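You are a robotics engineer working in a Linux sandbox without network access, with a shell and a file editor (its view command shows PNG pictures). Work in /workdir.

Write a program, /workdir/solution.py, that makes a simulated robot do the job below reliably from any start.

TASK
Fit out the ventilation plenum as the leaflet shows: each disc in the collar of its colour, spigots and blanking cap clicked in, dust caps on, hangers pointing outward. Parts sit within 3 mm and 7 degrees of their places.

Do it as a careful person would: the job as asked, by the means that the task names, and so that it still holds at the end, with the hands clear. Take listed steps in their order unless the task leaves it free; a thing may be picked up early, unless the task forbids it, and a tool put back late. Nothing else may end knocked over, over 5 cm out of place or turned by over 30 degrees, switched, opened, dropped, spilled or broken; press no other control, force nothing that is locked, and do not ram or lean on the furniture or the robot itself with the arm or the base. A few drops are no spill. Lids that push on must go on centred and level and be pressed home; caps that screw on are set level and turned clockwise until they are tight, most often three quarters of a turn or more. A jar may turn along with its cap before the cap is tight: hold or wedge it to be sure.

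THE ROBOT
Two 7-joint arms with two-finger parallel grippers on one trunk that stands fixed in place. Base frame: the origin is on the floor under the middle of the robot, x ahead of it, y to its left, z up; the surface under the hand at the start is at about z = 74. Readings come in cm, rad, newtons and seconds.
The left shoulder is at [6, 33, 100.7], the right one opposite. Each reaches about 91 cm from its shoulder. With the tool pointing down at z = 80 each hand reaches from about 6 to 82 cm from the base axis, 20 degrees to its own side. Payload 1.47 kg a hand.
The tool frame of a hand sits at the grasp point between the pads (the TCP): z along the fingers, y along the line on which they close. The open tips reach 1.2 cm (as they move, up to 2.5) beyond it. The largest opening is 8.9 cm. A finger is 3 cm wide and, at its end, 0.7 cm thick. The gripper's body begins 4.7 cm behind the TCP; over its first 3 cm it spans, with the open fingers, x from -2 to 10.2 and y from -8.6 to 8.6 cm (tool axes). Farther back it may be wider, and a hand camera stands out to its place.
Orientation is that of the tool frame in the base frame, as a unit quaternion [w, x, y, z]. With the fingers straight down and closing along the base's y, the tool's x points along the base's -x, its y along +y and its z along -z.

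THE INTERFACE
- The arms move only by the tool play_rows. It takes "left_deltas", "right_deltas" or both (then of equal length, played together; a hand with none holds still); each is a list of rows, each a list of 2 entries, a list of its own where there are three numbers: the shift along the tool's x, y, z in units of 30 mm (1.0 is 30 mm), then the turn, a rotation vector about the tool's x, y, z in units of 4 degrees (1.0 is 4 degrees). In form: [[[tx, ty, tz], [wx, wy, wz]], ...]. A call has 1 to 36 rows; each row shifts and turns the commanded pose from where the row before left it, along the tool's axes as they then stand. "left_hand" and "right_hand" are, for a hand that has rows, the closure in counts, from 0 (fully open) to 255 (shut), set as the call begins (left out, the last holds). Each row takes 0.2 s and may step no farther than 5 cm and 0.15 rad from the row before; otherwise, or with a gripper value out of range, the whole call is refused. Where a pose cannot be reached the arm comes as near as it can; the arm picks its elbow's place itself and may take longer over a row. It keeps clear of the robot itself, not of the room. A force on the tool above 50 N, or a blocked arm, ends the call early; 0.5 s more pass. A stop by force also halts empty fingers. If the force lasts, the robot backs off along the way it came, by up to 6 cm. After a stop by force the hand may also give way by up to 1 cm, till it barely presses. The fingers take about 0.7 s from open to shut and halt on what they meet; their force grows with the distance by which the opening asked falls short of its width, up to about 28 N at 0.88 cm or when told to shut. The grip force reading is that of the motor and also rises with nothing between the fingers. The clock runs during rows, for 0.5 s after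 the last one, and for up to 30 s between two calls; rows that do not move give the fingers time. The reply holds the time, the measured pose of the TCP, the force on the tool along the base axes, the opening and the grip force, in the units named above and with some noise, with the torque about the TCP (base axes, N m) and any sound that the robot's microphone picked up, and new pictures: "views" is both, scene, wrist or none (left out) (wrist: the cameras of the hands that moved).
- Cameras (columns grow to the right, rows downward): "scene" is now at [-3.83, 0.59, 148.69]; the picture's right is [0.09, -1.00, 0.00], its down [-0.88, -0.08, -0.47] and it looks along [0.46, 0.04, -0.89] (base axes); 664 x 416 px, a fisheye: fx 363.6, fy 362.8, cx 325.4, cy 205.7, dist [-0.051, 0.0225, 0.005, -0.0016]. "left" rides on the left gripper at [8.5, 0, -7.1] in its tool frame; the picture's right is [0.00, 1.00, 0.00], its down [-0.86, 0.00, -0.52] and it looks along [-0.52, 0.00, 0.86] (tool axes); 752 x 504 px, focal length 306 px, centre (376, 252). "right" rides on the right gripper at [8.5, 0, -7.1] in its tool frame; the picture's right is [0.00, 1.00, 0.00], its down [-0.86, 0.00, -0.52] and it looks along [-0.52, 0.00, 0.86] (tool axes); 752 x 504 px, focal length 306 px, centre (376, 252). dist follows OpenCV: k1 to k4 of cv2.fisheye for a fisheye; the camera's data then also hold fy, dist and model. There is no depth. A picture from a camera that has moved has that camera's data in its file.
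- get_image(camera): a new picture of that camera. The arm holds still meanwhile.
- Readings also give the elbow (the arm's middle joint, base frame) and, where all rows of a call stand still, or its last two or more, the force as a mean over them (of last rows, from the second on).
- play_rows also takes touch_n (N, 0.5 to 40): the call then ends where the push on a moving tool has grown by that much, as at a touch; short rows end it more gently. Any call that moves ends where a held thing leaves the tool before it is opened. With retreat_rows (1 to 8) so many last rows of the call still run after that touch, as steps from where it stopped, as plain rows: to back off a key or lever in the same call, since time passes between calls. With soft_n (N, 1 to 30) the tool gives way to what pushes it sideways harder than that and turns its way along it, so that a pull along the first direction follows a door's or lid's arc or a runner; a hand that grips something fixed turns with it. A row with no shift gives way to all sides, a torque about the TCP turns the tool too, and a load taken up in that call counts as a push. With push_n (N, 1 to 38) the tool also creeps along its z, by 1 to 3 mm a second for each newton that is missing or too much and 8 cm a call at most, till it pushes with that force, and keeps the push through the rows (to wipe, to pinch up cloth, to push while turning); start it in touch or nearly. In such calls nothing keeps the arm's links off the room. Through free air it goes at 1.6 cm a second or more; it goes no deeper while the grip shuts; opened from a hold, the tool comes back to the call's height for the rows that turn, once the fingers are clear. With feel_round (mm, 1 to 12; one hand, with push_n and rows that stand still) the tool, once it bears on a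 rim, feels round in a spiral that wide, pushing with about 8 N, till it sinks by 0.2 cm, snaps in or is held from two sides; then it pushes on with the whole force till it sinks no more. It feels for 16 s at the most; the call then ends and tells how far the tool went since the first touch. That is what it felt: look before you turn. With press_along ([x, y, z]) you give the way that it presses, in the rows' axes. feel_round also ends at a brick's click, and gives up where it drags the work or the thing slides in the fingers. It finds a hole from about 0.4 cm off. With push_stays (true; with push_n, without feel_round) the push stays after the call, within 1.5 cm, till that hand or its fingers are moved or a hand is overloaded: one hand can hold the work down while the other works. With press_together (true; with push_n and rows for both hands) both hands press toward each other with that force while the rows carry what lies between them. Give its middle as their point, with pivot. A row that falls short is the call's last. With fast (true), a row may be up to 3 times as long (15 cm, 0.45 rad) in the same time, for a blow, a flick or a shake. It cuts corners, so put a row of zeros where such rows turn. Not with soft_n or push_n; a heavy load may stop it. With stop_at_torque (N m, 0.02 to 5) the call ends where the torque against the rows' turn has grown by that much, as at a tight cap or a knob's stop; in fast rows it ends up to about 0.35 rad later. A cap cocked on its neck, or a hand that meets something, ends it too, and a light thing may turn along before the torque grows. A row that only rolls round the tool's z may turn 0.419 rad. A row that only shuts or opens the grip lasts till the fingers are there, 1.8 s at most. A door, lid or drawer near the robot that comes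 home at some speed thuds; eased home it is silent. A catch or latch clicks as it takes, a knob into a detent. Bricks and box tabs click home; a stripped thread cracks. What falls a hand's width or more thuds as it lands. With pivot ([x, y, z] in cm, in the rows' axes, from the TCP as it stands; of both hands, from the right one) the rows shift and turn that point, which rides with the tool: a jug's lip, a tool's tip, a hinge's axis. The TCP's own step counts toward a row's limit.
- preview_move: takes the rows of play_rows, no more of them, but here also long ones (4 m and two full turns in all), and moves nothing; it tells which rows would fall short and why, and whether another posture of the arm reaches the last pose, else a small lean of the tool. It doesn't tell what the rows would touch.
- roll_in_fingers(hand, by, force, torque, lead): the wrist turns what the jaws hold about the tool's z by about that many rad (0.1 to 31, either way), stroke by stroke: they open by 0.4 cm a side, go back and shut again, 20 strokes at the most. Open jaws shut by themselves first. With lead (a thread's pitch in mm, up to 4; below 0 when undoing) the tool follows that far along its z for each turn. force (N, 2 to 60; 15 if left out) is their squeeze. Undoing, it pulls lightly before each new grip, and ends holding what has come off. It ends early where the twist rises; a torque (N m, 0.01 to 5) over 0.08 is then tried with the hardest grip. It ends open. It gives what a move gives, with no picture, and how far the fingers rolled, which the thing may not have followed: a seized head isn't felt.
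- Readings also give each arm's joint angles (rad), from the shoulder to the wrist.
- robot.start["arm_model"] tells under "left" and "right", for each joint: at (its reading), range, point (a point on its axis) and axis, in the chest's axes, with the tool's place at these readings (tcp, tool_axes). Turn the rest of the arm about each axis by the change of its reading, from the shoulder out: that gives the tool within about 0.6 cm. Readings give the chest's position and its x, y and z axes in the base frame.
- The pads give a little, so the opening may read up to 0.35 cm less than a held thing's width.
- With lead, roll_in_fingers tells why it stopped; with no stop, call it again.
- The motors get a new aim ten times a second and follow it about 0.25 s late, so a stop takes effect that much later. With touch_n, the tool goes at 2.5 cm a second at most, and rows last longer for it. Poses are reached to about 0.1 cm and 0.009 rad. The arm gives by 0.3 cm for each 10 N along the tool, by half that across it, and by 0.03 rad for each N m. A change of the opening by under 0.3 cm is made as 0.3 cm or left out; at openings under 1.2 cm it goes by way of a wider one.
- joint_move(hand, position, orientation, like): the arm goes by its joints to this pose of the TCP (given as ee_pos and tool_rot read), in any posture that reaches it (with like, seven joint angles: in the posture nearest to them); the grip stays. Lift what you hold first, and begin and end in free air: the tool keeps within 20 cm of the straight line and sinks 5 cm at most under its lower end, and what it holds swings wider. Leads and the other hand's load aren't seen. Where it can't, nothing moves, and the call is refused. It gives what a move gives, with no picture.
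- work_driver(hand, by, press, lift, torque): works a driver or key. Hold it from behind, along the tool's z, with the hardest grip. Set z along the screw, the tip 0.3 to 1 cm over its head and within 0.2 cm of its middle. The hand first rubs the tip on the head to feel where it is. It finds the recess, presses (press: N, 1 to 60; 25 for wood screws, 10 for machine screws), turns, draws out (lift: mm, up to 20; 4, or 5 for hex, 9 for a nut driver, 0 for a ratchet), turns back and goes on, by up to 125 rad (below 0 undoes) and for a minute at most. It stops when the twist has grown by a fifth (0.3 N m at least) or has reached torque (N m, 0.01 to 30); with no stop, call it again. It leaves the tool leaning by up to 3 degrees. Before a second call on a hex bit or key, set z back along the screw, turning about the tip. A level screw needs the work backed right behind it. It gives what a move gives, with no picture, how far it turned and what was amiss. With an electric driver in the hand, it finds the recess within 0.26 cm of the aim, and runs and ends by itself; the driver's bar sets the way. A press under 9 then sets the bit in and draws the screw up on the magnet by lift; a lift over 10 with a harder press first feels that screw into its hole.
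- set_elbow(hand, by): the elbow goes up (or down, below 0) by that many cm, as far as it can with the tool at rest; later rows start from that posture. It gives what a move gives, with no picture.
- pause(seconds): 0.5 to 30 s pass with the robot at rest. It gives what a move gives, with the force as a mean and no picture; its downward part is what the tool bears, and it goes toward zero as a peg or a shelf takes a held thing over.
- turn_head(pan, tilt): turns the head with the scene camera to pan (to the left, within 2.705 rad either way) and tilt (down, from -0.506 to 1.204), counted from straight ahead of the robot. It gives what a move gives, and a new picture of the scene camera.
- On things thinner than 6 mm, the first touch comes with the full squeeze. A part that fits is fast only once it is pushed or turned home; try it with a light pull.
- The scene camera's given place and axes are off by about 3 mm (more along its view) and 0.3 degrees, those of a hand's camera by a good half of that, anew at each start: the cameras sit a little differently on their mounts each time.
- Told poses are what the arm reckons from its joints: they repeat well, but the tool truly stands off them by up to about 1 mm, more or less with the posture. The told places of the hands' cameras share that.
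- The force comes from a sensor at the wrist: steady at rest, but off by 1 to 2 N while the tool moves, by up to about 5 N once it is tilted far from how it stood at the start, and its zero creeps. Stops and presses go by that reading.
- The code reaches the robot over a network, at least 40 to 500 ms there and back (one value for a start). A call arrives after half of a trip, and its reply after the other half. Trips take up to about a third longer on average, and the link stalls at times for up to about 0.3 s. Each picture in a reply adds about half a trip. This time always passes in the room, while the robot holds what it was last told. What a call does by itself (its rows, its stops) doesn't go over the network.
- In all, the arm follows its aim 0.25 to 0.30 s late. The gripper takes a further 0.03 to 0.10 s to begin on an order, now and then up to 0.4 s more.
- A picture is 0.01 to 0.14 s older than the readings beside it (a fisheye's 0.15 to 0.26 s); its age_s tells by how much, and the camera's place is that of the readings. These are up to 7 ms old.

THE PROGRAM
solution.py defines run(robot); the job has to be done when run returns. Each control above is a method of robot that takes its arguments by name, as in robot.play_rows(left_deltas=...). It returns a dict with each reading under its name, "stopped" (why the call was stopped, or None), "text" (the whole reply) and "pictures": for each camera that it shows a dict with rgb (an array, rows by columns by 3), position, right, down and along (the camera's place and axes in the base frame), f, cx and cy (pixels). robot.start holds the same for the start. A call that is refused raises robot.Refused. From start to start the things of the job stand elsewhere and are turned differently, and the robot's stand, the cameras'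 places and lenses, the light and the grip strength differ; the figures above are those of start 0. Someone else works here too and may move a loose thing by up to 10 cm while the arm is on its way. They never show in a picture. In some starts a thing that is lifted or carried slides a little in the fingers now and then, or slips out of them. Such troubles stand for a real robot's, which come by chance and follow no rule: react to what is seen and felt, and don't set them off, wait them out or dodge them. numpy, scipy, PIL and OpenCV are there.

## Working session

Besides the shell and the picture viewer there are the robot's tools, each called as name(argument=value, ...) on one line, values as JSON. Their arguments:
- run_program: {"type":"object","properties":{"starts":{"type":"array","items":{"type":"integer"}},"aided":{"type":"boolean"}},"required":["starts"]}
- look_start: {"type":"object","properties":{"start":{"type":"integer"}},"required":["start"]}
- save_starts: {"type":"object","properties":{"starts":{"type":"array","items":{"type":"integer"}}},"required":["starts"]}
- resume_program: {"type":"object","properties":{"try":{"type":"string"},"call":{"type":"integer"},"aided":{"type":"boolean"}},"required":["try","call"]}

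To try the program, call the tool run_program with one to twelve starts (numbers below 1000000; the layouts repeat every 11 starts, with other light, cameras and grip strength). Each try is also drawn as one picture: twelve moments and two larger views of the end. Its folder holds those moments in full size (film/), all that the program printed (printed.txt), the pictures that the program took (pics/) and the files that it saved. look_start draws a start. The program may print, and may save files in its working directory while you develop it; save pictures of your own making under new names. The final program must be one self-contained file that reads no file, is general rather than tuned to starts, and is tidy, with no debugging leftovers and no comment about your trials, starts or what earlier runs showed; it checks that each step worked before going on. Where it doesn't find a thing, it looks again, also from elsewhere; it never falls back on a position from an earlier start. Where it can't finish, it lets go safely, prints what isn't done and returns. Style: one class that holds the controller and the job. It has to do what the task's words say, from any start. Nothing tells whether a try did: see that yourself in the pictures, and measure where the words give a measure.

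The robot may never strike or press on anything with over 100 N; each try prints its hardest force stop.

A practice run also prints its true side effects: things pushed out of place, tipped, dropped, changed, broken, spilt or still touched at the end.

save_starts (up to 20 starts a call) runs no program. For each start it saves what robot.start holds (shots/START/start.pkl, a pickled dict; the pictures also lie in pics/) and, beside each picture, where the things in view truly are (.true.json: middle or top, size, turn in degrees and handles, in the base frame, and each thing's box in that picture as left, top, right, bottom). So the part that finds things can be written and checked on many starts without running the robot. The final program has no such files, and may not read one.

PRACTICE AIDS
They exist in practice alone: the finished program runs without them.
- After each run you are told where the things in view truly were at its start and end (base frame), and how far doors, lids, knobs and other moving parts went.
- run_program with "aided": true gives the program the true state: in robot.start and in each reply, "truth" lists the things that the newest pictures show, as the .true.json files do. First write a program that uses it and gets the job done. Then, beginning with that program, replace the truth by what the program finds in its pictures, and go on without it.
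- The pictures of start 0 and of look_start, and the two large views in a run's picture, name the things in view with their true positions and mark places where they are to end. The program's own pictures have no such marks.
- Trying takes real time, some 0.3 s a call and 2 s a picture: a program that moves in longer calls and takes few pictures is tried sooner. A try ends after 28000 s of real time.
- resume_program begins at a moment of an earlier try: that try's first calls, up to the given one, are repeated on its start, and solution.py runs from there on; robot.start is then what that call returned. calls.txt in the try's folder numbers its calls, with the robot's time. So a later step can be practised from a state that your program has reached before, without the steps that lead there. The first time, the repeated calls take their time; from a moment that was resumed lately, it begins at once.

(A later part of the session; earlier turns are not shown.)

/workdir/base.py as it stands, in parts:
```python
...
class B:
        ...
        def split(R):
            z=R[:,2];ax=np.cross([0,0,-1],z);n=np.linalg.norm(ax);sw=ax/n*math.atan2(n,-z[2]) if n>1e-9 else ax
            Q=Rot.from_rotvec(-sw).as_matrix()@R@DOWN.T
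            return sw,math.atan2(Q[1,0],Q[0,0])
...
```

run_program(starts=[44,45,46,47,48,49,50,51,52,53,54])

```text
start 44: the program ran to its end; ended at 545 s after 289 calls; force stops 0; side effects: none; picture: runs/031_start44/film.png
truly, at the start (base frame, cm): green restrictor disc middle [40.9, -5.2, 75.1], turned -78.0 degrees; red dust cap middle [31.7, -7.2, 75.6], turned 161.0 degrees; blue restrictor disc middle [23.7, 16.4, 75.1], turned 45.0 degrees; red dust cap middle [47.5, -29.0, 75.6], turned -21.0 degrees; yellow restrictor disc middle [57.7, 14.7, 75.1], turned -1.0 degrees; red dust cap middle [32.5, 50.8, 75.6], turned -40.0 degrees; purple restrictor disc middle [67.6, 52.6, 75.1], turned -26.0 degrees; red dust cap middle [47.8, 60.8, 75.6], turned -32.0 degrees; orange restrictor disc middle [58.0, -28.5, 75.1], turned 143.0 degrees; red dust cap middle [28.1, 3.9, 75.6], turned 5.0 degrees; hanger bracket middle [66.6, -22.2, 74.2], turned -66.0 degrees; hanger bracket middle [58.6, 4.4, 74.2], turned 86.0 degrees; duct spigot middle [65.2, 41.2, 76.7], turned 56.0 degrees; black blanking cap middle [47.4, 46.0, 75.6], turned -10.0 degrees; duct spigot middle [59.0, 27.3, 76.7], turned 5.0 degrees; duct spigot middle [48.4, 35.0, 76.7], turned -93.0 degrees
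truly, at the end (base frame, cm): red dust cap middle [47.0, 22.4, 87.8], turned 90.0 degrees; red dust cap middle [38.8, 5.6, 87.8], turned 90.0 degrees; red dust cap middle [38.7, 13.9, 87.8], turned -90.0 degrees; red dust cap middle [38.8, 22.5, 87.8], turned -90.0 degrees; red dust cap middle [47.0, 5.4, 87.8], turned 90.0 degrees; hanger bracket middle [42.6, -1.5, 81.2], turned -90.0 degrees; hanger bracket middle [42.6, 29.5, 81.2], turned 90.0 degrees; duct spigot middle [38.8, 22.5, 84.6], turned 161.0 degrees; black blanking cap middle [47.0, 14.0, 83.5], turned -90.0 degrees; duct spigot middle [38.7, 14.0, 84.6], turned -75.0 degrees; duct spigot middle [47.0, 22.5, 84.6], turned -151.0 degrees; duct spigot middle [38.8, 5.5, 84.6], turned 43.0 degrees; duct spigot middle [47.0, 5.5, 84.6], turned 176.0 degrees
The plenum is fitted out.

start 45: the program ran to its end; ended at 560 s after 309 calls; force stops 0; side effects: none; picture: runs/031_start45/film.png
truly, at the start (base frame, cm): green restrictor disc middle [49.6, -57.4, 75.1], turned 175.0 degrees; red dust cap middle [42.2, -6.4, 75.6], turned 115.0 degrees; blue restrictor disc middle [60.6, 26.5, 75.1], turned 105.0 degrees; red dust cap middle [55.9, -38.4, 75.6], turned 49.0 degrees; yellow restrictor disc middle [77.2, 19.2, 75.1], turned 73.0 degrees; red dust cap middle [47.9, 15.4, 75.6], turned -153.0 degrees; purple restrictor disc middle [54.1, 41.0, 75.1], turned 68.0 degrees; red dust cap middle [68.5, 17.6, 75.6], turned 29.0 degrees; orange restrictor disc middle [73.0, -23.6, 75.1], turned 80.0 degrees; red dust cap middle [42.3, -34.8, 75.6], turned 123.0 degrees; hanger bracket middle [55.8, -28.6, 74.2], turned 169.0 degrees; duct spigot middle [73.9,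 4.4, 76.7], turned -6.0 degrees; black blanking cap middle [66.1, 37.4, 75.6], turned -78.0 degrees; duct spigot middle [46.8, 27.5, 76.7], turned 36.0 degrees; duct spigot middle [42.1, 4.1, 76.7], turned 6.0 degrees; duct spigot middle [49.6, -48.6, 76.7], turned -140.0 degrees
truly, at the end (base frame, cm): red dust cap middle [62.1, -14.5, 87.8], turned 90.0 degrees; red dust cap middle [53.8, -5.9, 87.8], turned 90.0 degrees; red dust cap middle [62.1, 2.5, 87.8], turned 90.0 degrees; red dust cap middle [53.8, 2.5, 87.8], turned -90.0 degrees; red dust cap middle [53.8, -14.5, 87.8], turned -90.0 degrees; hanger bracket middle [57.5, -21.5, 81.2], turned -90.0 degrees; hanger bracket middle [57.5, 9.5, 81.2], turned 90.0 degrees; duct spigot middle [62.1, 2.5, 84.6], turned -37.0 degrees; black blanking cap middle [62.0, -6.0, 83.5], turned -90.0 degrees; duct spigot middle [53.8, -6.0, 84.6], turned 73.0 degrees; duct spigot middle [53.8, 2.5, 84.6], turned -10.0 degrees; duct spigot middle [53.8, -14.5, 84.6], turned -80.0 degrees; duct spigot middle [62.1, -14.5, 84.6], turned 96.0 degrees
The plenum is fitted out.

start 46: the program ran to its end; ended at 721 s after 334 calls; force stops 0; side effects: none; picture: runs/031_start46/film.png
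truly, at the start (base frame, cm): green restrictor disc middle [55.8, -41.5, 75.1], turned -120.0 degrees; red dust cap middle [44.5, -5.2, 75.6], turned -47.0 degrees; blue restrictor disc middle [64.3, 19.4, 75.1], turned -17.0 degrees; red dust cap middle [49.1, -32.2, 75.6], turned 14.0 degrees; yellow restrictor disc middle [69.5, 33.9, 75.1], turned 60.0 degrees; red dust cap middle [39.6, 24.0, 75.6], turned 45.0 degrees; purple restrictor disc middle [49.7, 19.8, 75.1], turned -103.0 degrees; red dust cap middle [73.1, 12.3, 75.6], turned -150.0 degrees; orange restrictor disc middle [74.8, -19.5, 75.1], turned 121.0 degrees; red dust cap middle [45.4, -44.7, 75.6], turned 84.0 degrees; hanger bracket middle [70.4, -10.8, 74.4], turned 91.0 degrees; hanger bracket middle [62.0, -19.2, 74.2], turned 42.0 degrees; duct spigot middle [75.0, 23.0, 76.7], turned -81.0 degrees; black blanking cap middle [80.1, 34.5, 75.6], turned -4.0 degrees; duct spigot middle [51.0, 39.6, 76.7], turned -157.0 degrees; duct spigot middle [41.6, 5.6, 76.7], turned 26.0 degrees
truly, at the end (base frame, cm): red dust cap middle [53.8, -9.4, 87.8], turned -90.0 degrees; red dust cap middle [53.8, -0.9, 87.8], turned 90.0 degrees; red dust cap middle [53.8, 7.5, 87.8], turned -90.0 degrees; red dust cap middle [62.1, 7.5, 87.8], turned 90.0 degrees; red dust cap middle [62.1, -9.4, 87.8], turned 90.0 degrees; hanger bracket middle [57.6, 14.5, 81.2], turned 90.0 degrees; hanger bracket middle [57.6, -16.5, 81.2], turned -90.0 degrees; duct spigot middle [53.8, -1.0, 84.6], turned -142.0 degrees; black blanking cap middle [62.1, -1.0, 83.5], turned -90.0 degrees; duct spigot middle [62.0, 7.5, 84.6], turned -108.0 degrees; duct spigot middle [53.7, 7.5, 84.6], turned 70.0 degrees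; duct spigot middle [53.8, -9.5, 84.6], turned -154.0 degrees; duct spigot middle [62.1, -9.5, 84.6], turned 131.0 degrees
The plenum is fitted out.

start 47: the program ran to its end; ended at 670 s after 334 calls; force stops 0; side effects: none; picture: runs/031_start47/film.png
truly, at the start (base frame, cm): green restrictor disc middle [79.4, -46.5, 75.1], turned -71.0 degrees; red dust cap middle [48.5, 8.9, 75.6], turned 57.0 degrees; blue restrictor disc middle [77.4, 16.7, 75.1], turned 99.0 degrees; red dust cap middle [70.8, -46.2, 75.6], turned -3.0 degrees; yellow restrictor disc middle [53.7, 37.2, 75.1], turned 54.0 degrees; red dust cap middle [47.3, 23.7, 75.6], turned 71.0 degrees; purple restrictor disc middle [74.5, 49.4, 75.1], turned -167.0 degrees; red dust cap middle [57.8, 24.6, 75.6], turned -176.0 degrees; orange restrictor disc middle [58.9, -23.2, 75.1], turned 147.0 degrees; red dust cap middle [50.4, -43.8, 75.6], turned -17.0 degrees; hanger bracket middle [76.5, -34.0, 74.5], turned -156.0 degrees; hanger bracket middle [71.6, -17.0, 74.2], turned -174.0 degrees; duct spigot middle [69.6, 26.4, 76.7], turned 129.0 degrees; black blanking cap middle [49.3, 49.9, 75.6], turned -43.0 degrees; duct spigot middle [60.9, 50.2, 76.7], turned 157.0 degrees; duct spigot middle [78.8, -5.7, 76.7], turned -107.0 degrees
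truly, at the end (base frame, cm): red dust cap middle [67.1, 7.5, 87.8], turned -90.0 degrees; red dust cap middle [58.8, -9.5, 87.8], turned 90.0 degrees; red dust cap middle [58.8, -1.1, 87.8], turned 90.0 degrees; red dust cap middle [58.8, 7.4, 87.8], turned 90.0 degrees; red dust cap middle [67.1, -9.5, 87.8], turned 90.0 degrees; hanger bracket middle [62.6, -16.5, 81.2], turned -90.0 degrees; hanger bracket middle [62.5, 14.5, 81.2], turned 90.0 degrees; duct spigot middle [67.1, 7.5, 84.6], turned 176.0 degrees; black blanking cap middle [67.0, -1.0, 83.5], turned -90.0 degrees; duct spigot middle [58.8, 7.5, 84.6], turned -158.0 degrees; duct spigot middle [67.1, -9.5, 84.6], turned -108.0 degrees; duct spigot middle [58.8, -9.5, 84.6], turned 129.0 degrees; duct spigot middle [58.8, -1.0, 84.6], turned -92.0 degrees
hanger: there is no room for the fingers
disc: the fingers missed the part
The plenum is fitted out.

start 48: the program ran to its end; ended at 572 s after 287 calls; force stops 0; side effects: none; picture: runs/031_start48/film.png
truly, at the start (base frame, cm): green restrictor disc middle [32.7, -8.5, 75.1], turned -67.0 degrees; red dust cap middle [29.8, 6.6, 75.6], turned -136.0 degrees; blue restrictor disc middle [63.8, 20.3, 75.1], turned -116.0 degrees; red dust cap middle [44.4, -16.5, 75.6], turned 161.0 degrees; yellow restrictor disc middle [55.9, 29.4, 75.1], turned -88.0 degrees; red dust cap middle [41.3, 29.3, 75.6], turned -105.0 degrees; purple restrictor disc middle [71.1, 39.8, 75.1], turned -153.0 degrees; red dust cap middle [49.3, 48.9, 75.6], turned -20.0 degrees; orange restrictor disc middle [64.6, 11.3, 75.1], turned -164.0 degrees; red dust cap middle [35.3, -33.1, 75.6], turned -5.0 degrees; hanger bracket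 middle [67.1, -27.6, 74.2], turned 127.0 degrees; hanger bracket middle [36.1, -22.7, 74.2], turned 80.0 degrees; duct spigot middle [44.9, 39.2, 76.7], turned 47.0 degrees; black blanking cap middle [35.5, 57.3, 75.6], turned -95.0 degrees; duct spigot middle [34.5, 44.0, 76.7], turned 179.0 degrees; duct spigot middle [31.5, 17.8, 76.7], turned 50.0 degrees
truly, at the end (base frame, cm): red dust cap middle [52.1, 0.6, 87.8], turned -90.0 degrees; red dust cap middle [43.8, 9.1, 87.8], turned -90.0 degrees; red dust cap middle [43.8, 17.5, 87.8], turned 90.0 degrees; red dust cap middle [52.1, 17.4, 87.8], turned -90.0 degrees; red dust cap middle [43.7, 0.6, 87.8], turned 90.0 degrees; hanger bracket middle [47.6, -6.5, 81.2], turned -90.0 degrees; hanger bracket middle [47.6, 24.5, 81.2], turned 90.0 degrees; duct spigot middle [43.8, 17.5, 84.6], turned 146.0 degrees; black blanking cap middle [52.0, 9.0, 83.5], turned 90.0 degrees; duct spigot middle [52.1, 0.5, 84.6], turned 164.0 degrees; duct spigot middle [43.7, 0.5, 84.6], turned -32.0 degrees; duct spigot middle [43.8, 9.0, 84.6], turned 159.0 degrees; duct spigot middle [52.1, 17.5, 84.6], turned 72.0 degrees
disc: the fingers missed the part
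The plenum is fitted out.

start 49: the program ran to its end; ended at 600 s after 330 calls; force stops 1, the hardest at 50 N; side effects: none; picture: runs/031_start49/film.png
truly, at the start (base frame, cm): green restrictor disc middle [57.1, -27.5, 75.1], turned -21.0 degrees; red dust cap middle [41.8, 17.5, 75.6], turned -3.0 degrees; blue restrictor disc middle [46.0, 44.2, 75.1], turned -35.0 degrees; red dust cap middle [56.1, -12.5, 75.6], turned -28.0 degrees; yellow restrictor disc middle [70.7, 30.1, 75.1], turned -123.0 degrees; red dust cap middle [44.8, 26.2, 75.6], turned 77.0 degrees; purple restrictor disc middle [69.6, 51.6, 75.1], turned -112.0 degrees; red dust cap middle [57.5, 30.8, 75.6], turned 166.0 degrees; orange restrictor disc middle [77.2, -13.5, 75.1], turned 125.0 degrees; red dust cap middle [47.2, -43.7, 75.6], turned 2.0 degrees; hanger bracket middle [66.3, -28.4, 74.5], turned -41.0 degrees; hanger bracket middle [47.6, -29.2, 74.2], turned -132.0 degrees; duct spigot middle [44.6, 58.7, 76.7], turned -150.0 degrees; black blanking cap middle [56.3, 40.0, 75.6], turned -30.0 degrees; duct spigot middle [59.3, 61.1, 76.7], turned -2.0 degrees; duct spigot middle [74.2, 20.2, 76.7], turned 172.0 degrees
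truly, at the end (base frame, cm): red dust cap middle [53.6, 9.0, 87.8], turned 90.0 degrees; red dust cap middle [62.0, 0.5, 87.8], turned -90.0 degrees; red dust cap middle [53.8, 17.5, 87.8], turned -90.0 degrees; red dust cap middle [62.0, 17.4, 87.8], turned -90.0 degrees; red dust cap middle [53.7, 0.6, 87.8], turned 90.0 degrees; hanger bracket middle [57.5, 24.5, 81.2], turned 90.0 degrees; hanger bracket middle [57.5, -6.5, 81.2], turned -90.0 degrees; duct spigot middle [53.7, 17.5, 84.6], turned -120.0 degrees; black blanking cap middle [62.0, 9.0, 83.5], turned -90.0 degrees; duct spigot middle [62.0, 17.5, 84.6], turned 42.0 degrees; duct spigot middle [62.0, 0.5, 84.6], turned 171.0 degrees; duct spigot middle [53.7, 0.5, 84.6], turned -177.0 degrees; duct spigot middle [53.7, 9.0, 84.6], turned 135.0 degrees
disc: the fingers missed the part
The plenum is fitted out.

start 50: the program ran to its end; ended at 692 s after 338 calls; force stops 0; side effects: none; picture: runs/031_start50/film.png
truly, at the start (base frame, cm): green restrictor disc middle [53.2, -27.4, 75.1], turned -81.0 degrees; red dust cap middle [66.0, 5.8, 75.6], turned 0.0 degrees; blue restrictor disc middle [60.0, 25.7, 75.1], turned -124.0 degrees; red dust cap middle [42.0, -23.4, 75.6], turned -178.0 degrees; yellow restrictor disc middle [72.4, 47.5, 75.1], turned -167.0 degrees; red dust cap middle [45.1, 24.3, 75.6], turned 114.0 degrees; purple restrictor disc middle [46.6, 36.3, 75.1], turned 20.0 degrees; red dust cap middle [59.5, 38.2, 75.6], turned 103.0 degrees; orange restrictor disc middle [38.0, -11.4, 75.1], turned 88.0 degrees; red dust cap middle [52.9, -35.7, 75.6], turned -60.0 degrees; hanger bracket middle [55.5, -14.7, 74.5], turned -1.0 degrees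; hanger bracket middle [43.2, -18.4, 74.9], turned 94.0 degrees; duct spigot middle [68.7, 17.6, 76.7], turned -11.0 degrees; black blanking cap middle [42.0, 46.1, 75.6], turned 105.0 degrees; duct spigot middle [73.6, 29.9, 76.7], turned -152.0 degrees; duct spigot middle [35.1, 1.3, 76.7], turned -60.0 degrees
truly, at the end (base frame, cm): red dust cap middle [57.1, 12.5, 87.8], turned -90.0 degrees; red dust cap middle [48.8, 4.1, 87.8], turned -90.0 degrees; red dust cap middle [48.8, 12.5, 87.8], turned -91.0 degrees; red dust cap middle [48.8, -4.5, 87.8], turned 90.0 degrees; red dust cap middle [57.0, -4.4, 87.8], turned 88.0 degrees; hanger bracket middle [52.6, -11.5, 81.2], turned -90.0 degrees; hanger bracket middle [52.5, 19.5, 81.2], turned 90.0 degrees; duct spigot middle [48.8, -4.5, 84.6], turned -30.0 degrees; black blanking cap middle [57.0, 4.0, 83.5], turned 90.0 degrees; duct spigot middle [48.7, 12.5, 84.6], turned -116.0 degrees; duct spigot middle [57.0, 12.5, 84.6], turned -21.0 degrees; duct spigot middle [48.7, 4.0, 84.6], turned -56.0 degrees; duct spigot middle [57.1, -4.5, 84.6], turned 0.0 degrees
disc: the part left the fingers
disc: the fingers missed the part
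The plenum is fitted out.

start 51: the program ran to its end; ended at 661 s after 304 calls; force stops 0; side effects: none; picture: runs/031_start51/film.png
truly, at the start (base frame, cm): green restrictor disc middle [63.1, -34.7, 75.1], turned -121.0 degrees; red dust cap middle [43.7, -29.6, 75.6], turned 92.0 degrees; blue restrictor disc middle [27.4, 25.9, 75.1], turned 13.0 degrees; red dust cap middle [26.6, -10.0, 75.6], turned 15.0 degrees; yellow restrictor disc middle [59.9, 16.0, 75.1], turned 18.0 degrees; red dust cap middle [27.8, -0.5, 75.6], turned 53.0 degrees; purple restrictor disc middle [39.3, 54.7, 75.1], turned -42.0 degrees; red dust cap middle [37.1, 34.8, 75.6], turned 39.0 degrees; orange restrictor disc middle [27.6, -19.7, 75.1], turned -23.0 degrees; red dust cap middle [30.7, -30.5, 75.6], turned -30.0 degrees; hanger bracket middle [36.9, -16.8, 74.2], turned 65.0 degrees; hanger bracket middle [58.1, 0.8, 74.2], turned 164.0 degrees; duct spigot middle [59.6, 32.4, 76.7], turned 179.0 degrees; black blanking cap middle [26.6, 51.0, 75.6], turned -46.0 degrees; duct spigot middle [51.7, 55.6, 76.7], turned -8.0 degrees; duct spigot middle [28.6, 10.4, 76.7], turned 32.0 degrees
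truly, at the end (base frame, cm): red dust cap middle [38.8, 4.1, 87.8], turned 90.0 degrees; red dust cap middle [47.1, 12.5, 87.8], turned 90.0 degrees; red dust cap middle [47.1, -4.4, 87.8], turned 90.0 degrees; red dust cap middle [38.8, 12.5, 87.8], turned -90.0 degrees; red dust cap middle [38.8, -4.4, 87.8], turned 90.0 degrees; hanger bracket middle [42.5, -11.5, 81.2], turned -90.0 degrees; hanger bracket middle [42.6, 19.5, 81.2], turned 90.0 degrees; duct spigot middle [38.8, -4.5, 84.6], turned 103.0 degrees; black blanking cap middle [47.0, 4.0, 83.5], turned -90.0 degrees; duct spigot middle [47.0, 12.5, 84.6], turned 26.0 degrees; duct spigot middle [38.7, 12.5, 84.6], turned 61.0 degrees; duct spigot middle [38.7, 4.0, 84.6], turned -170.0 degrees; duct spigot middle [47.1, -4.5, 84.6], turned -27.0 degrees
The plenum is fitted out.

start 52: the program ran to its end; ended at 528 s after 297 calls; force stops 0; side effects: none; picture: runs/031_start52/film.png
truly, at the start (base frame, cm): green restrictor disc middle [58.0, -29.9, 75.1], turned 77.0 degrees; red dust cap middle [76.1, -11.4, 75.6], turned -130.0 degrees; blue restrictor disc middle [64.0, 37.2, 75.1], turned -131.0 degrees; red dust cap middle [43.6, -42.4, 75.6], turned -176.0 degrees; yellow restrictor disc middle [74.1, 39.1, 75.1], turned 50.0 degrees; red dust cap middle [41.4, 12.2, 75.6], turned 62.0 degrees; purple restrictor disc middle [50.8, 14.0, 75.1], turned -121.0 degrees; red dust cap middle [64.4, 25.8, 75.6], turned 179.0 degrees; orange restrictor disc middle [52.7, -55.8, 75.1], turned 113.0 degrees; red dust cap middle [63.9, -48.1, 75.6], turned -179.0 degrees; hanger bracket middle [73.4, 1.5, 74.2], turned -138.0 degrees; hanger bracket middle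 [48.8, -27.6, 74.2], turned 59.0 degrees; duct spigot middle [74.7, 12.6, 76.7], turned -144.0 degrees; black blanking cap middle [42.3, 45.3, 75.6], turned 134.0 degrees; duct spigot middle [57.0, 48.2, 76.7], turned -51.0 degrees; duct spigot middle [62.8, 15.1, 76.7], turned -52.0 degrees
truly, at the end (base frame, cm): green restrictor disc middle [62.1, 2.6, 82.6], turned 91.0 degrees; red dust cap middle [62.1, 2.5, 87.8], turned -90.0 degrees; red dust cap middle [62.1, -14.4, 87.8], turned -90.0 degrees; red dust cap middle [53.8, 2.5, 87.8], turned 90.0 degrees; red dust cap middle [53.8, -6.1, 87.8], turned 90.0 degrees; red dust cap middle [53.8, -14.5, 87.8], turned -90.0 degrees; hanger bracket middle [57.5, 9.5, 81.2], turned 90.0 degrees; hanger bracket middle [57.5, -21.5, 81.2], turned -90.0 degrees; duct spigot middle [62.1, 2.5, 84.6], turned -132.0 degrees; black blanking cap middle [62.0, -6.0, 83.5], turned 90.0 degrees; duct spigot middle [53.8, 2.5, 84.6], turned -47.0 degrees; duct spigot middle [53.8, -6.0, 84.6], turned -139.0 degrees; duct spigot middle [62.1, -14.5, 84.6], turned -119.0 degrees; duct spigot middle [53.8, -14.5, 84.6], turned 55.0 degrees
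The plenum is fitted out.

start 53: the program ran to its end; ended at 763 s after 330 calls; force stops 0; side effects: none; picture: runs/031_start53/film.png
truly, at the start (base frame, cm): green restrictor disc middle [77.7, -27.1, 75.1], turned -142.0 degrees; red dust cap middle [41.0, 21.1, 75.6], turned 98.0 degrees; blue restrictor disc middle [53.8, 30.0, 75.1], turned -89.0 degrees; red dust cap middle [44.5, -23.1, 75.6], turned -149.0 degrees; yellow restrictor disc middle [60.2, 43.2, 75.1], turned 11.0 degrees; red dust cap middle [55.2, 62.2, 75.6], turned -139.0 degrees; purple restrictor disc middle [75.2, 49.6, 75.1], turned -38.0 degrees; red dust cap middle [66.4, 51.1, 75.6], turned 11.0 degrees; orange restrictor disc middle [41.6, -1.2, 75.1], turned -118.0 degrees; red dust cap middle [58.4, -26.9, 75.6], turned 65.0 degrees; hanger bracket middle [42.4, -12.9, 74.2], turned 55.0 degrees; hanger bracket middle [72.7, 7.8, 74.2], turned 104.0 degrees; duct spigot middle [73.3, 38.8, 76.7], turned -95.0 degrees; black blanking cap middle [45.3, 46.1, 75.6], turned -66.0 degrees; duct spigot middle [73.7, 19.4, 76.7], turned 36.0 degrees; duct spigot middle [64.7, 30.0, 76.7], turned 69.0 degrees
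truly, at the end (base frame, cm): red dust cap middle [62.1, 17.4, 87.8], turned 90.0 degrees; red dust cap middle [53.8, 0.6, 87.8], turned -90.0 degrees; red dust cap middle [53.8, 8.9, 87.8], turned 90.0 degrees; red dust cap middle [53.8, 17.5, 87.8], turned -90.0 degrees; red dust cap middle [62.2, 0.5, 87.8], turned 89.0 degrees; hanger bracket middle [57.6, -6.5, 81.2], turned -90.0 degrees; hanger bracket middle [57.6, 24.5, 81.2], turned 90.0 degrees; duct spigot middle [53.8, 9.0, 84.6], turned -35.0 degrees; black blanking cap middle [62.0, 9.0, 83.5], turned -90.0 degrees; duct spigot middle [53.8, 0.5, 84.6], turned 24.0 degrees; duct spigot middle [62.1, 17.5, 84.6], turned 14.0 degrees; duct spigot middle [53.8, 17.5, 84.6], turned 169.0 degrees; duct spigot middle [62.1, 0.5, 84.6], turned 178.0 degrees
dust cap: the part left the fingers
The plenum is fitted out.

start 54: the program ran to its end; ended at 665 s after 313 calls; force stops 1, the hardest at 56 N; side effects: none; picture: runs/031_start54/film.png
truly, at the start (base frame, cm): green restrictor disc middle [48.2, -32.5, 75.1], turned -134.0 degrees; red dust cap middle [58.3, -48.5, 75.6], turned -24.0 degrees; red dust cap middle [67.4, -45.0, 75.6], turned 105.0 degrees; yellow restrictor disc middle [55.8, 32.6, 75.1], turned -12.0 degrees; red dust cap middle [65.7, 50.3, 75.6], turned -131.0 degrees; purple restrictor disc middle [47.6, 22.7, 75.1], turned -85.0 degrees; red dust cap middle [75.8, 22.4, 75.6], turned 97.0 degrees; orange restrictor disc middle [48.8, -44.9, 75.1], turned -5.0 degrees; red dust cap middle [60.9, -31.7, 75.6], turned 60.0 degrees; hanger bracket middle [66.5, -22.6, 75.7], turned 2.0 degrees; hanger bracket middle [76.0, -30.2, 75.7],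 turned 173.0 degrees; duct spigot middle [64.7, 31.7, 76.7], turned 5.0 degrees; black blanking cap middle [81.9, 47.2, 75.6], turned -137.0 degrees; duct spigot middle [51.5, 43.3, 76.7], turned -113.0 degrees; duct spigot middle [56.9, 19.0, 76.7], turned 126.0 degrees; duct spigot middle [48.3, -22.9, 76.7], turned 134.0 degrees
truly, at the end (base frame, cm): red dust cap middle [58.8, -9.4, 87.8], turned 90.0 degrees; red dust cap middle [67.1, -9.4, 87.8], turned 90.0 degrees; red dust cap middle [58.7, 7.4, 87.8], turned 90.0 degrees; red dust cap middle [67.1, 7.5, 87.8], turned 90.0 degrees; red dust cap middle [58.8, -0.9, 87.8], turned 90.0 degrees; hanger bracket middle [62.5, 14.5, 81.2], turned 90.0 degrees; hanger bracket middle [62.6, -16.5, 81.2], turned -90.0 degrees; duct spigot middle [58.8, -1.0, 84.6], turned 50.0 degrees; black blanking cap middle [67.1, -1.0, 83.5], turned 91.0 degrees; duct spigot middle [58.7, 7.5, 84.6], turned -139.0 degrees; duct spigot middle [67.0, 7.5, 84.6], turned 55.0 degrees; duct spigot middle [58.8, -9.5, 84.6], turned -167.0 degrees; duct spigot middle [67.1, -9.5, 84.6], turned 71.0 degrees
hanger: the part left the fingers
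The plenum is fitted out.
```

```bash
cd /workdir && md5sum solution.py && ls runs/031_start44 runs/031_start44/film && ls runs/031_start44/pics | wc -l && head -5 runs/031_start44/calls.txt | cut -c1-200 && cat runs/031_start50/printed.txt | cut -c1-200 && df -h /workdir | tail -1
```

```text
0af0b43451d9472d124f4128ae05429b  solution.py
runs/031_start44:
calls.txt
film
film.png
pics
printed.txt
solution.py

runs/031_start44/film:
00_0s.png
01_27s.png
02_65s.png
03_93s.png
04_119s.png
05_155s.png
06_185s.png
07_233s.png
08_292s.png
09_367s.png
10_457s.png
11_545s.png
140
1 3.5 s play_rows
2 4.5 s play_rows
3 7.9 s play_rows
4 8.1 s get_image
5 10.0 s play_rows
disc: the part left the fingers
disc: the fingers missed the part
The plenum is fitted out.
/dev/vda        252G  5.5G   76G   7% /
```

View /workdir/runs/031_start50/film.png

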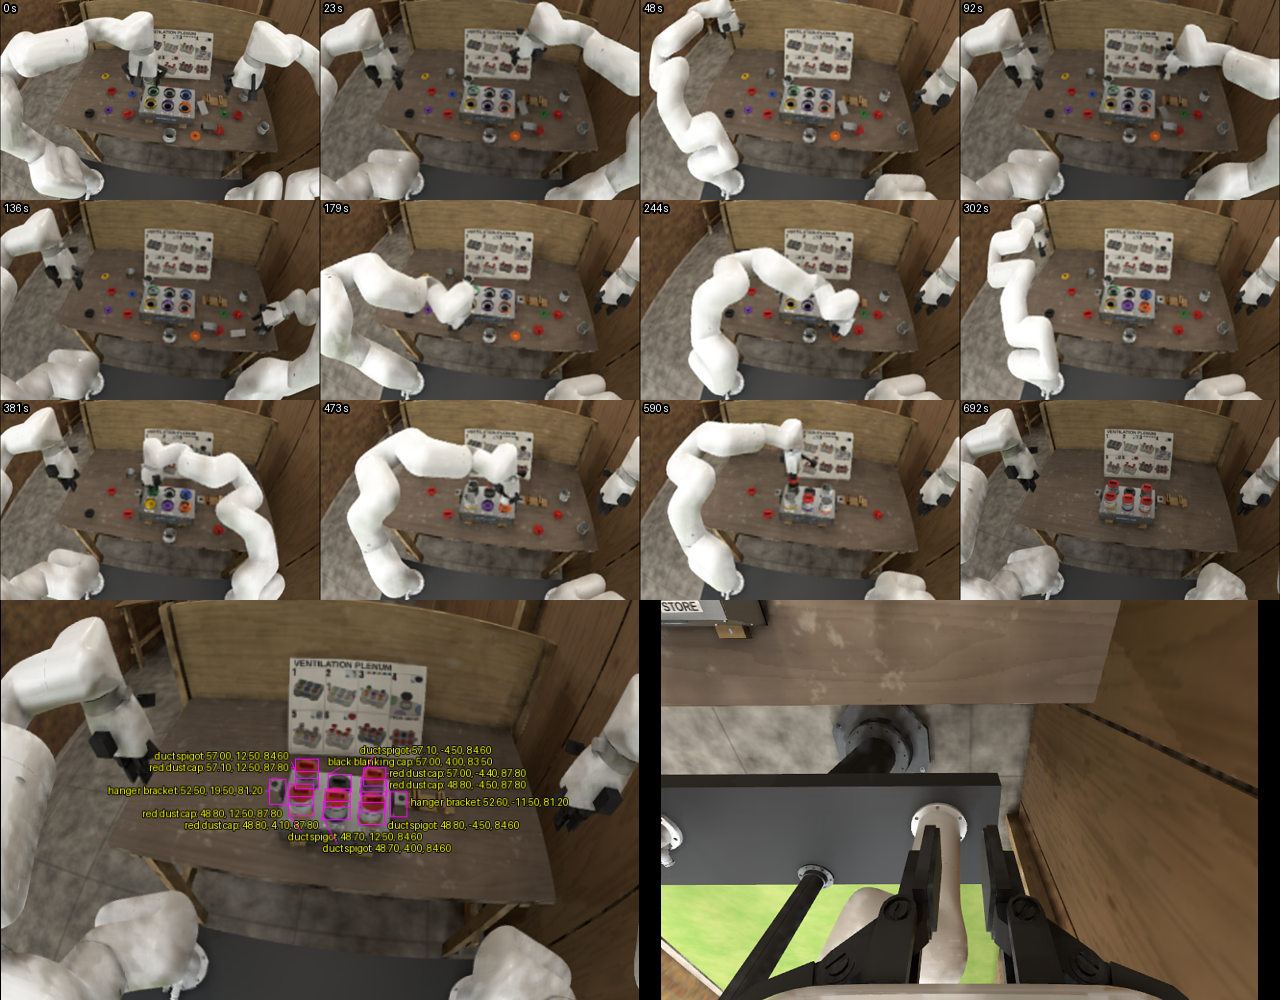

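```bash
cd /workdir; md5sum solution.py; ls; ls runs | tail -20; ls runs/031_start44 runs/031_start44/film; ls runs/031_start44/pics | wc -l; cat mg.py
```

```text
0af0b43451d9472d124f4128ae05429b  solution.py
__pycache__
base.py
bench.py
c0.pkl
c1.pkl
cal0.pkl
cal0L.npy
dbg.py
dv.py
e1.py
e10.py
e11.py
e12.py
e13.py
e2.py
e3.py
e4.py
e5.py
e6.py
e7.py
e8.py
e9.py
ed.py
exp.py
exp_chaos.py
exp_drop.py
fall.py
held.py
hl.py
hloc.pkl
hv.pkl
kin.py
lib.py
mg.py
mk.sh
mont.py
new.txt
o0.txt
o1.txt
old.txt
old_0.txt
old_1.txt
pics
runb.sh
runs
s22.pkl
shots
sm.py
solution.py
src
src_old
src_v1
src_v2
src_v3
src_v4
src_v5
src_v6
src_v7
src_v8
src_v8b
src_v9
start0
t1.py
t10.py
t11.py
t12.py
t13.py
t14.py
t2.py
t3.py
t4.py
t5.py
t6.py
t7.py
t8.py
t9.py
tplan.py
ttumble.py
u1.py
u10.py
u11.py
u12.py
u13.py
u14.py
u15.py
u16.py
u17.py
u18.py
u19.py
u2.py
u20.py
u21.py
u22.py
u23.py
u24.py
u25.py
u26.py
u27.py
u28.py
u29.py
u3.py
u30.py
u31.py
u32.py
u33.py
u34.py
u35.py
u36.py
u37.py
u38.py
u39.py
u4.py
u40.py
u41.py
u42.py
u43.py
u44.py
u45.py
u5.py
u6.py
u7.py
u8.py
u9.py
v
v.png
v0.png
v1.png
w0.pkl
w1.pkl
w10.pkl
w2.pkl
w3.pkl
w4.pkl
w5.pkl
w6.pkl
w7.pkl
w8.pkl
w9.pkl
wold
030_start35
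030_start36
030_start37
030_start38
030_start39
030_start40
030_start41
030_start42
030_start43
031_start44
031_start45
031_start46
031_start47
031_start48
031_start49
031_start50
031_start51
031_start52
031_start53
031_start54
runs/031_start44:
calls.txt
film
film.png
pics
printed.txt
solution.py

runs/031_start44/film:
00_0s.png
01_27s.png
02_65s.png
03_93s.png
04_119s.png
05_155s.png
06_185s.png
07_233s.png
08_292s.png
09_367s.png
10_457s.png
11_545s.png
140
import sys,cv2,numpy as np
# usage: mg.py out cols scale rot files...
out,cols,sc,rot=sys.argv[1],int(sys.argv[2]),float(sys.argv[3]),int(sys.argv[4])
ims=[]
for f in sys.argv[5:]:
    crop=None
    if ':' in f: f,c=f.split(':'); crop=list(map(int,c.split(',')))
    im=cv2.imread(f)
    if crop: im=im[crop[1]:crop[3],crop[0]:crop[2]]
    if rot: im=im[::-1,::-1]
    im=cv2.resize(im,None,fx=sc,fy=sc,interpolation=cv2.INTER_CUBIC if sc>1 else cv2.INTER_AREA)
    cv2.putText(im,f.split('/')[-1][:-4],(3,12),0,0.4,(0,255,255),1)
    ims.append(im)
H=max(i.shape[0] for i in ims);W=max(i.shape[1] for i in ims)
rows=(len(ims)+cols-1)//cols
o=np.zeros((rows*H,cols*W,3),np.uint8)
for k,i in enumerate(ims): o[k//cols*H:k//cols*H+i.shape[0],k%cols*W:k%cols*W+i.shape[1]]=i
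cv2.imwrite(out,o)
```

```bash
cd /workdir; cat runs/031_start44/printed.txt | head -80; wc -l solution.py; head -30 runs/031_start44/calls.txt
```

```text
The plenum is fitted out.
1655 solution.py
1 3.5 s play_rows
2 4.5 s play_rows
3 7.9 s play_rows
4 8.1 s get_image
5 10.0 s play_rows
6 10.2 s get_image
7 12.1 s play_rows
8 12.3 s get_image
9 14.4 s play_rows
10 16.3 s joint_move
11 19.0 s play_rows
12 19.2 s get_image
13 20.9 s play_rows
14 21.1 s get_image
15 23.2 s play_rows
16 23.4 s get_image
17 26.8 s play_rows
18 27.0 s get_image
19 28.5 s play_rows
20 31.1 s play_rows
21 31.3 s get_image
22 33.5 s play_rows
23 33.7 s get_image
24 35.2 s play_rows
25 37.6 s play_rows
26 37.8 s get_image
27 39.1 s play_rows
28 42.7 s play_rows
29 42.9 s get_image
30 45.8 s play_rows
```

```bash
cd /workdir; python3 -c "
import cv2
print(cv2.imread('runs/031_start44/film/07_233s.png').shape)"; for s in $(seq 44 54); do echo $s $(ls runs/031_start$s/film | tr '\n' ' '); done; ls runs/031_start44/pics | tr '\n' ' '
```

```text
(400, 640, 3)
44 00_0s.png 01_27s.png 02_65s.png 03_93s.png 04_119s.png 05_155s.png 06_185s.png 07_233s.png 08_292s.png 09_367s.png 10_457s.png 11_545s.png
45 00_0s.png 01_24s.png 02_62s.png 03_83s.png 04_121s.png 05_153s.png 06_198s.png 07_247s.png 08_308s.png 09_364s.png 10_451s.png 11_560s.png
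46 00_0s.png 01_23s.png 02_48s.png 03_82s.png 04_133s.png 05_198s.png 06_253s.png 07_322s.png 08_399s.png 09_496s.png 10_613s.png 11_721s.png
47 00_0s.png 01_28s.png 02_67s.png 03_101s.png 04_144s.png 05_190s.png 06_228s.png 07_285s.png 08_357s.png 09_444s.png 10_553s.png 11_670s.png
48 00_0s.png 01_24s.png 02_48s.png 03_88s.png 04_116s.png 05_149s.png 06_189s.png 07_235s.png 08_294s.png 09_384s.png 10_477s.png 11_572s.png
49 00_0s.png 01_25s.png 02_61s.png 03_91s.png 04_120s.png 05_152s.png 06_201s.png 07_253s.png 08_317s.png 09_394s.png 10_488s.png 11_600s.png
50 00_0s.png 01_23s.png 02_48s.png 03_92s.png 04_136s.png 05_179s.png 06_244s.png 07_302s.png 08_381s.png 09_473s.png 10_590s.png 11_692s.png
51 00_0s.png 01_24s.png 02_47s.png 03_99s.png 04_128s.png 05_167s.png 06_215s.png 07_275s.png 08_341s.png 09_451s.png 10_559s.png 11_661s.png
52 00_0s.png 01_23s.png 02_64s.png 03_86s.png 04_111s.png 05_146s.png 06_175s.png 07_219s.png 08_276s.png 09_347s.png 10_430s.png 11_528s.png
53 00_0s.png 01_22s.png 02_46s.png 03_93s.png 04_149s.png 05_192s.png 06_255s.png 07_321s.png 08_401s.png 09_500s.png 10_620s.png 11_763s.png
54 00_0s.png 01_24s.png 02_50s.png 03_96s.png 04_120s.png 05_158s.png 06_216s.png 07_269s.png 08_336s.png 09_442s.png 10_550s.png 11_665s.png
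000_left.json 000_left.png 000_right.json 000_right.png 000_scene.json 000_scene.png 005_left.json 005_left.png 007_left.json 007_left.png 009_left.json 009_left.png 014_right.json 014_right.png 017_right.json 017_right.png 019_right.json 019_right.png 022_right.json 022_right.png 025_right.json 025_right.png 028_right.json 028_right.png 031_left.json 031_left.png 035_left.json 035_left.png 038_left.json 038_left.png 042_right.json 042_right.png 049_right.json 049_right.png 056_right.json 056_right.png 061_left.json 061_left.png 073_left.json 073_left.png 080_left.json 080_left.png 087_left.json 087_left.png 091_right.json 091_right.png 097_right.json 097_right.png 105_right.json 105_right.png 109_left.json 109_left.png 115_left.json 115_left.png 121_left.json 121_left.png 124_left.json 124_left.png 129_left.json 129_left.png 136_left.json 136_left.png 138_left.json 138_left.png 144_left.json 144_left.png 151_left.json 151_left.png 154_left.json 154_left.png 160_left.json 160_left.png 167_left.json 167_left.png 169_left.json 169_left.png 175_left.json 175_left.png 181_left.json 181_left.png 183_left.json 183_left.png 189_left.json 189_left.png 197_left.json 197_left.png 199_left.json 199_left.png 205_left.json 205_left.png 211_left.json 211_left.png 214_right.json 214_right.png 220_right.json 220_right.png 226_right.json 226_right.png 229_right.json 229_right.png 234_right.json 234_right.png 242_right.json 242_right.png 245_left.json 245_left.png 251_left.json 251_left.png 257_left.json 257_left.png 259_left.json 259_left.png 265_left.json 265_left.png 271_left.json 271_left.png 274_right.json 274_right.png 280_right.json 280_right.png 286_right.json 286_right.png 289_left.json 289_left.png 295_left.json 295_left.png 301_left.json 301_left.png 303_left.json 303_left.png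 308_left.json 308_left.png 316_left.json 316_left.png 318_left.json 318_left.png 323_left.json 323_left.png 330_left.json 330_left.png 
```

View /workdir/runs/031_start44/film/08_292s.png

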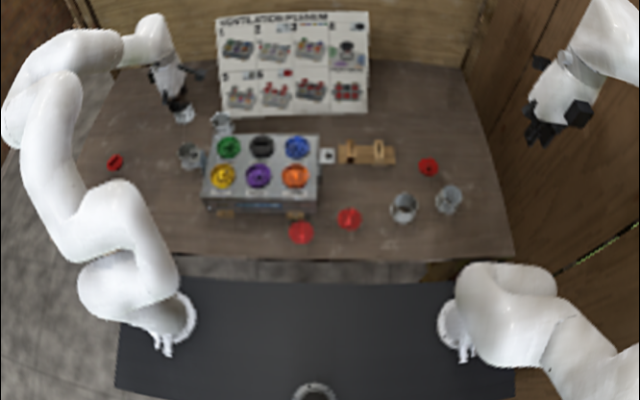

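```bash
cd /workdir; python3 - <<'E'
import cv2,glob,numpy as np
rows=[]
for s in range(44,55):
    fs=sorted(glob.glob(f'runs/031_start{s}/film/*.png'))
    r=[]
    for f in fs[7:10]:
        im=cv2.imread(f)[90:270,130:510]
        im=cv2.resize(im,None,fx=1.4,fy=1.4,interpolation=cv2.INTER_CUBIC)
        cv2.putText(im,f'{s} '+f.split('/')[-1][:-4],(3,14),0,0.5,(0,255,255),1)
        r.append(im)
    rows.append(np.hstack(r))
cv2.imwrite('v/chk_a.png',np.vstack(rows[:4]));cv2.imwrite('v/chk_b.png',np.vstack(rows[4:8]));cv2.imwrite('v/chk_c.png',np.vstack(rows[8:]))
E
```

```text
(no output)
```

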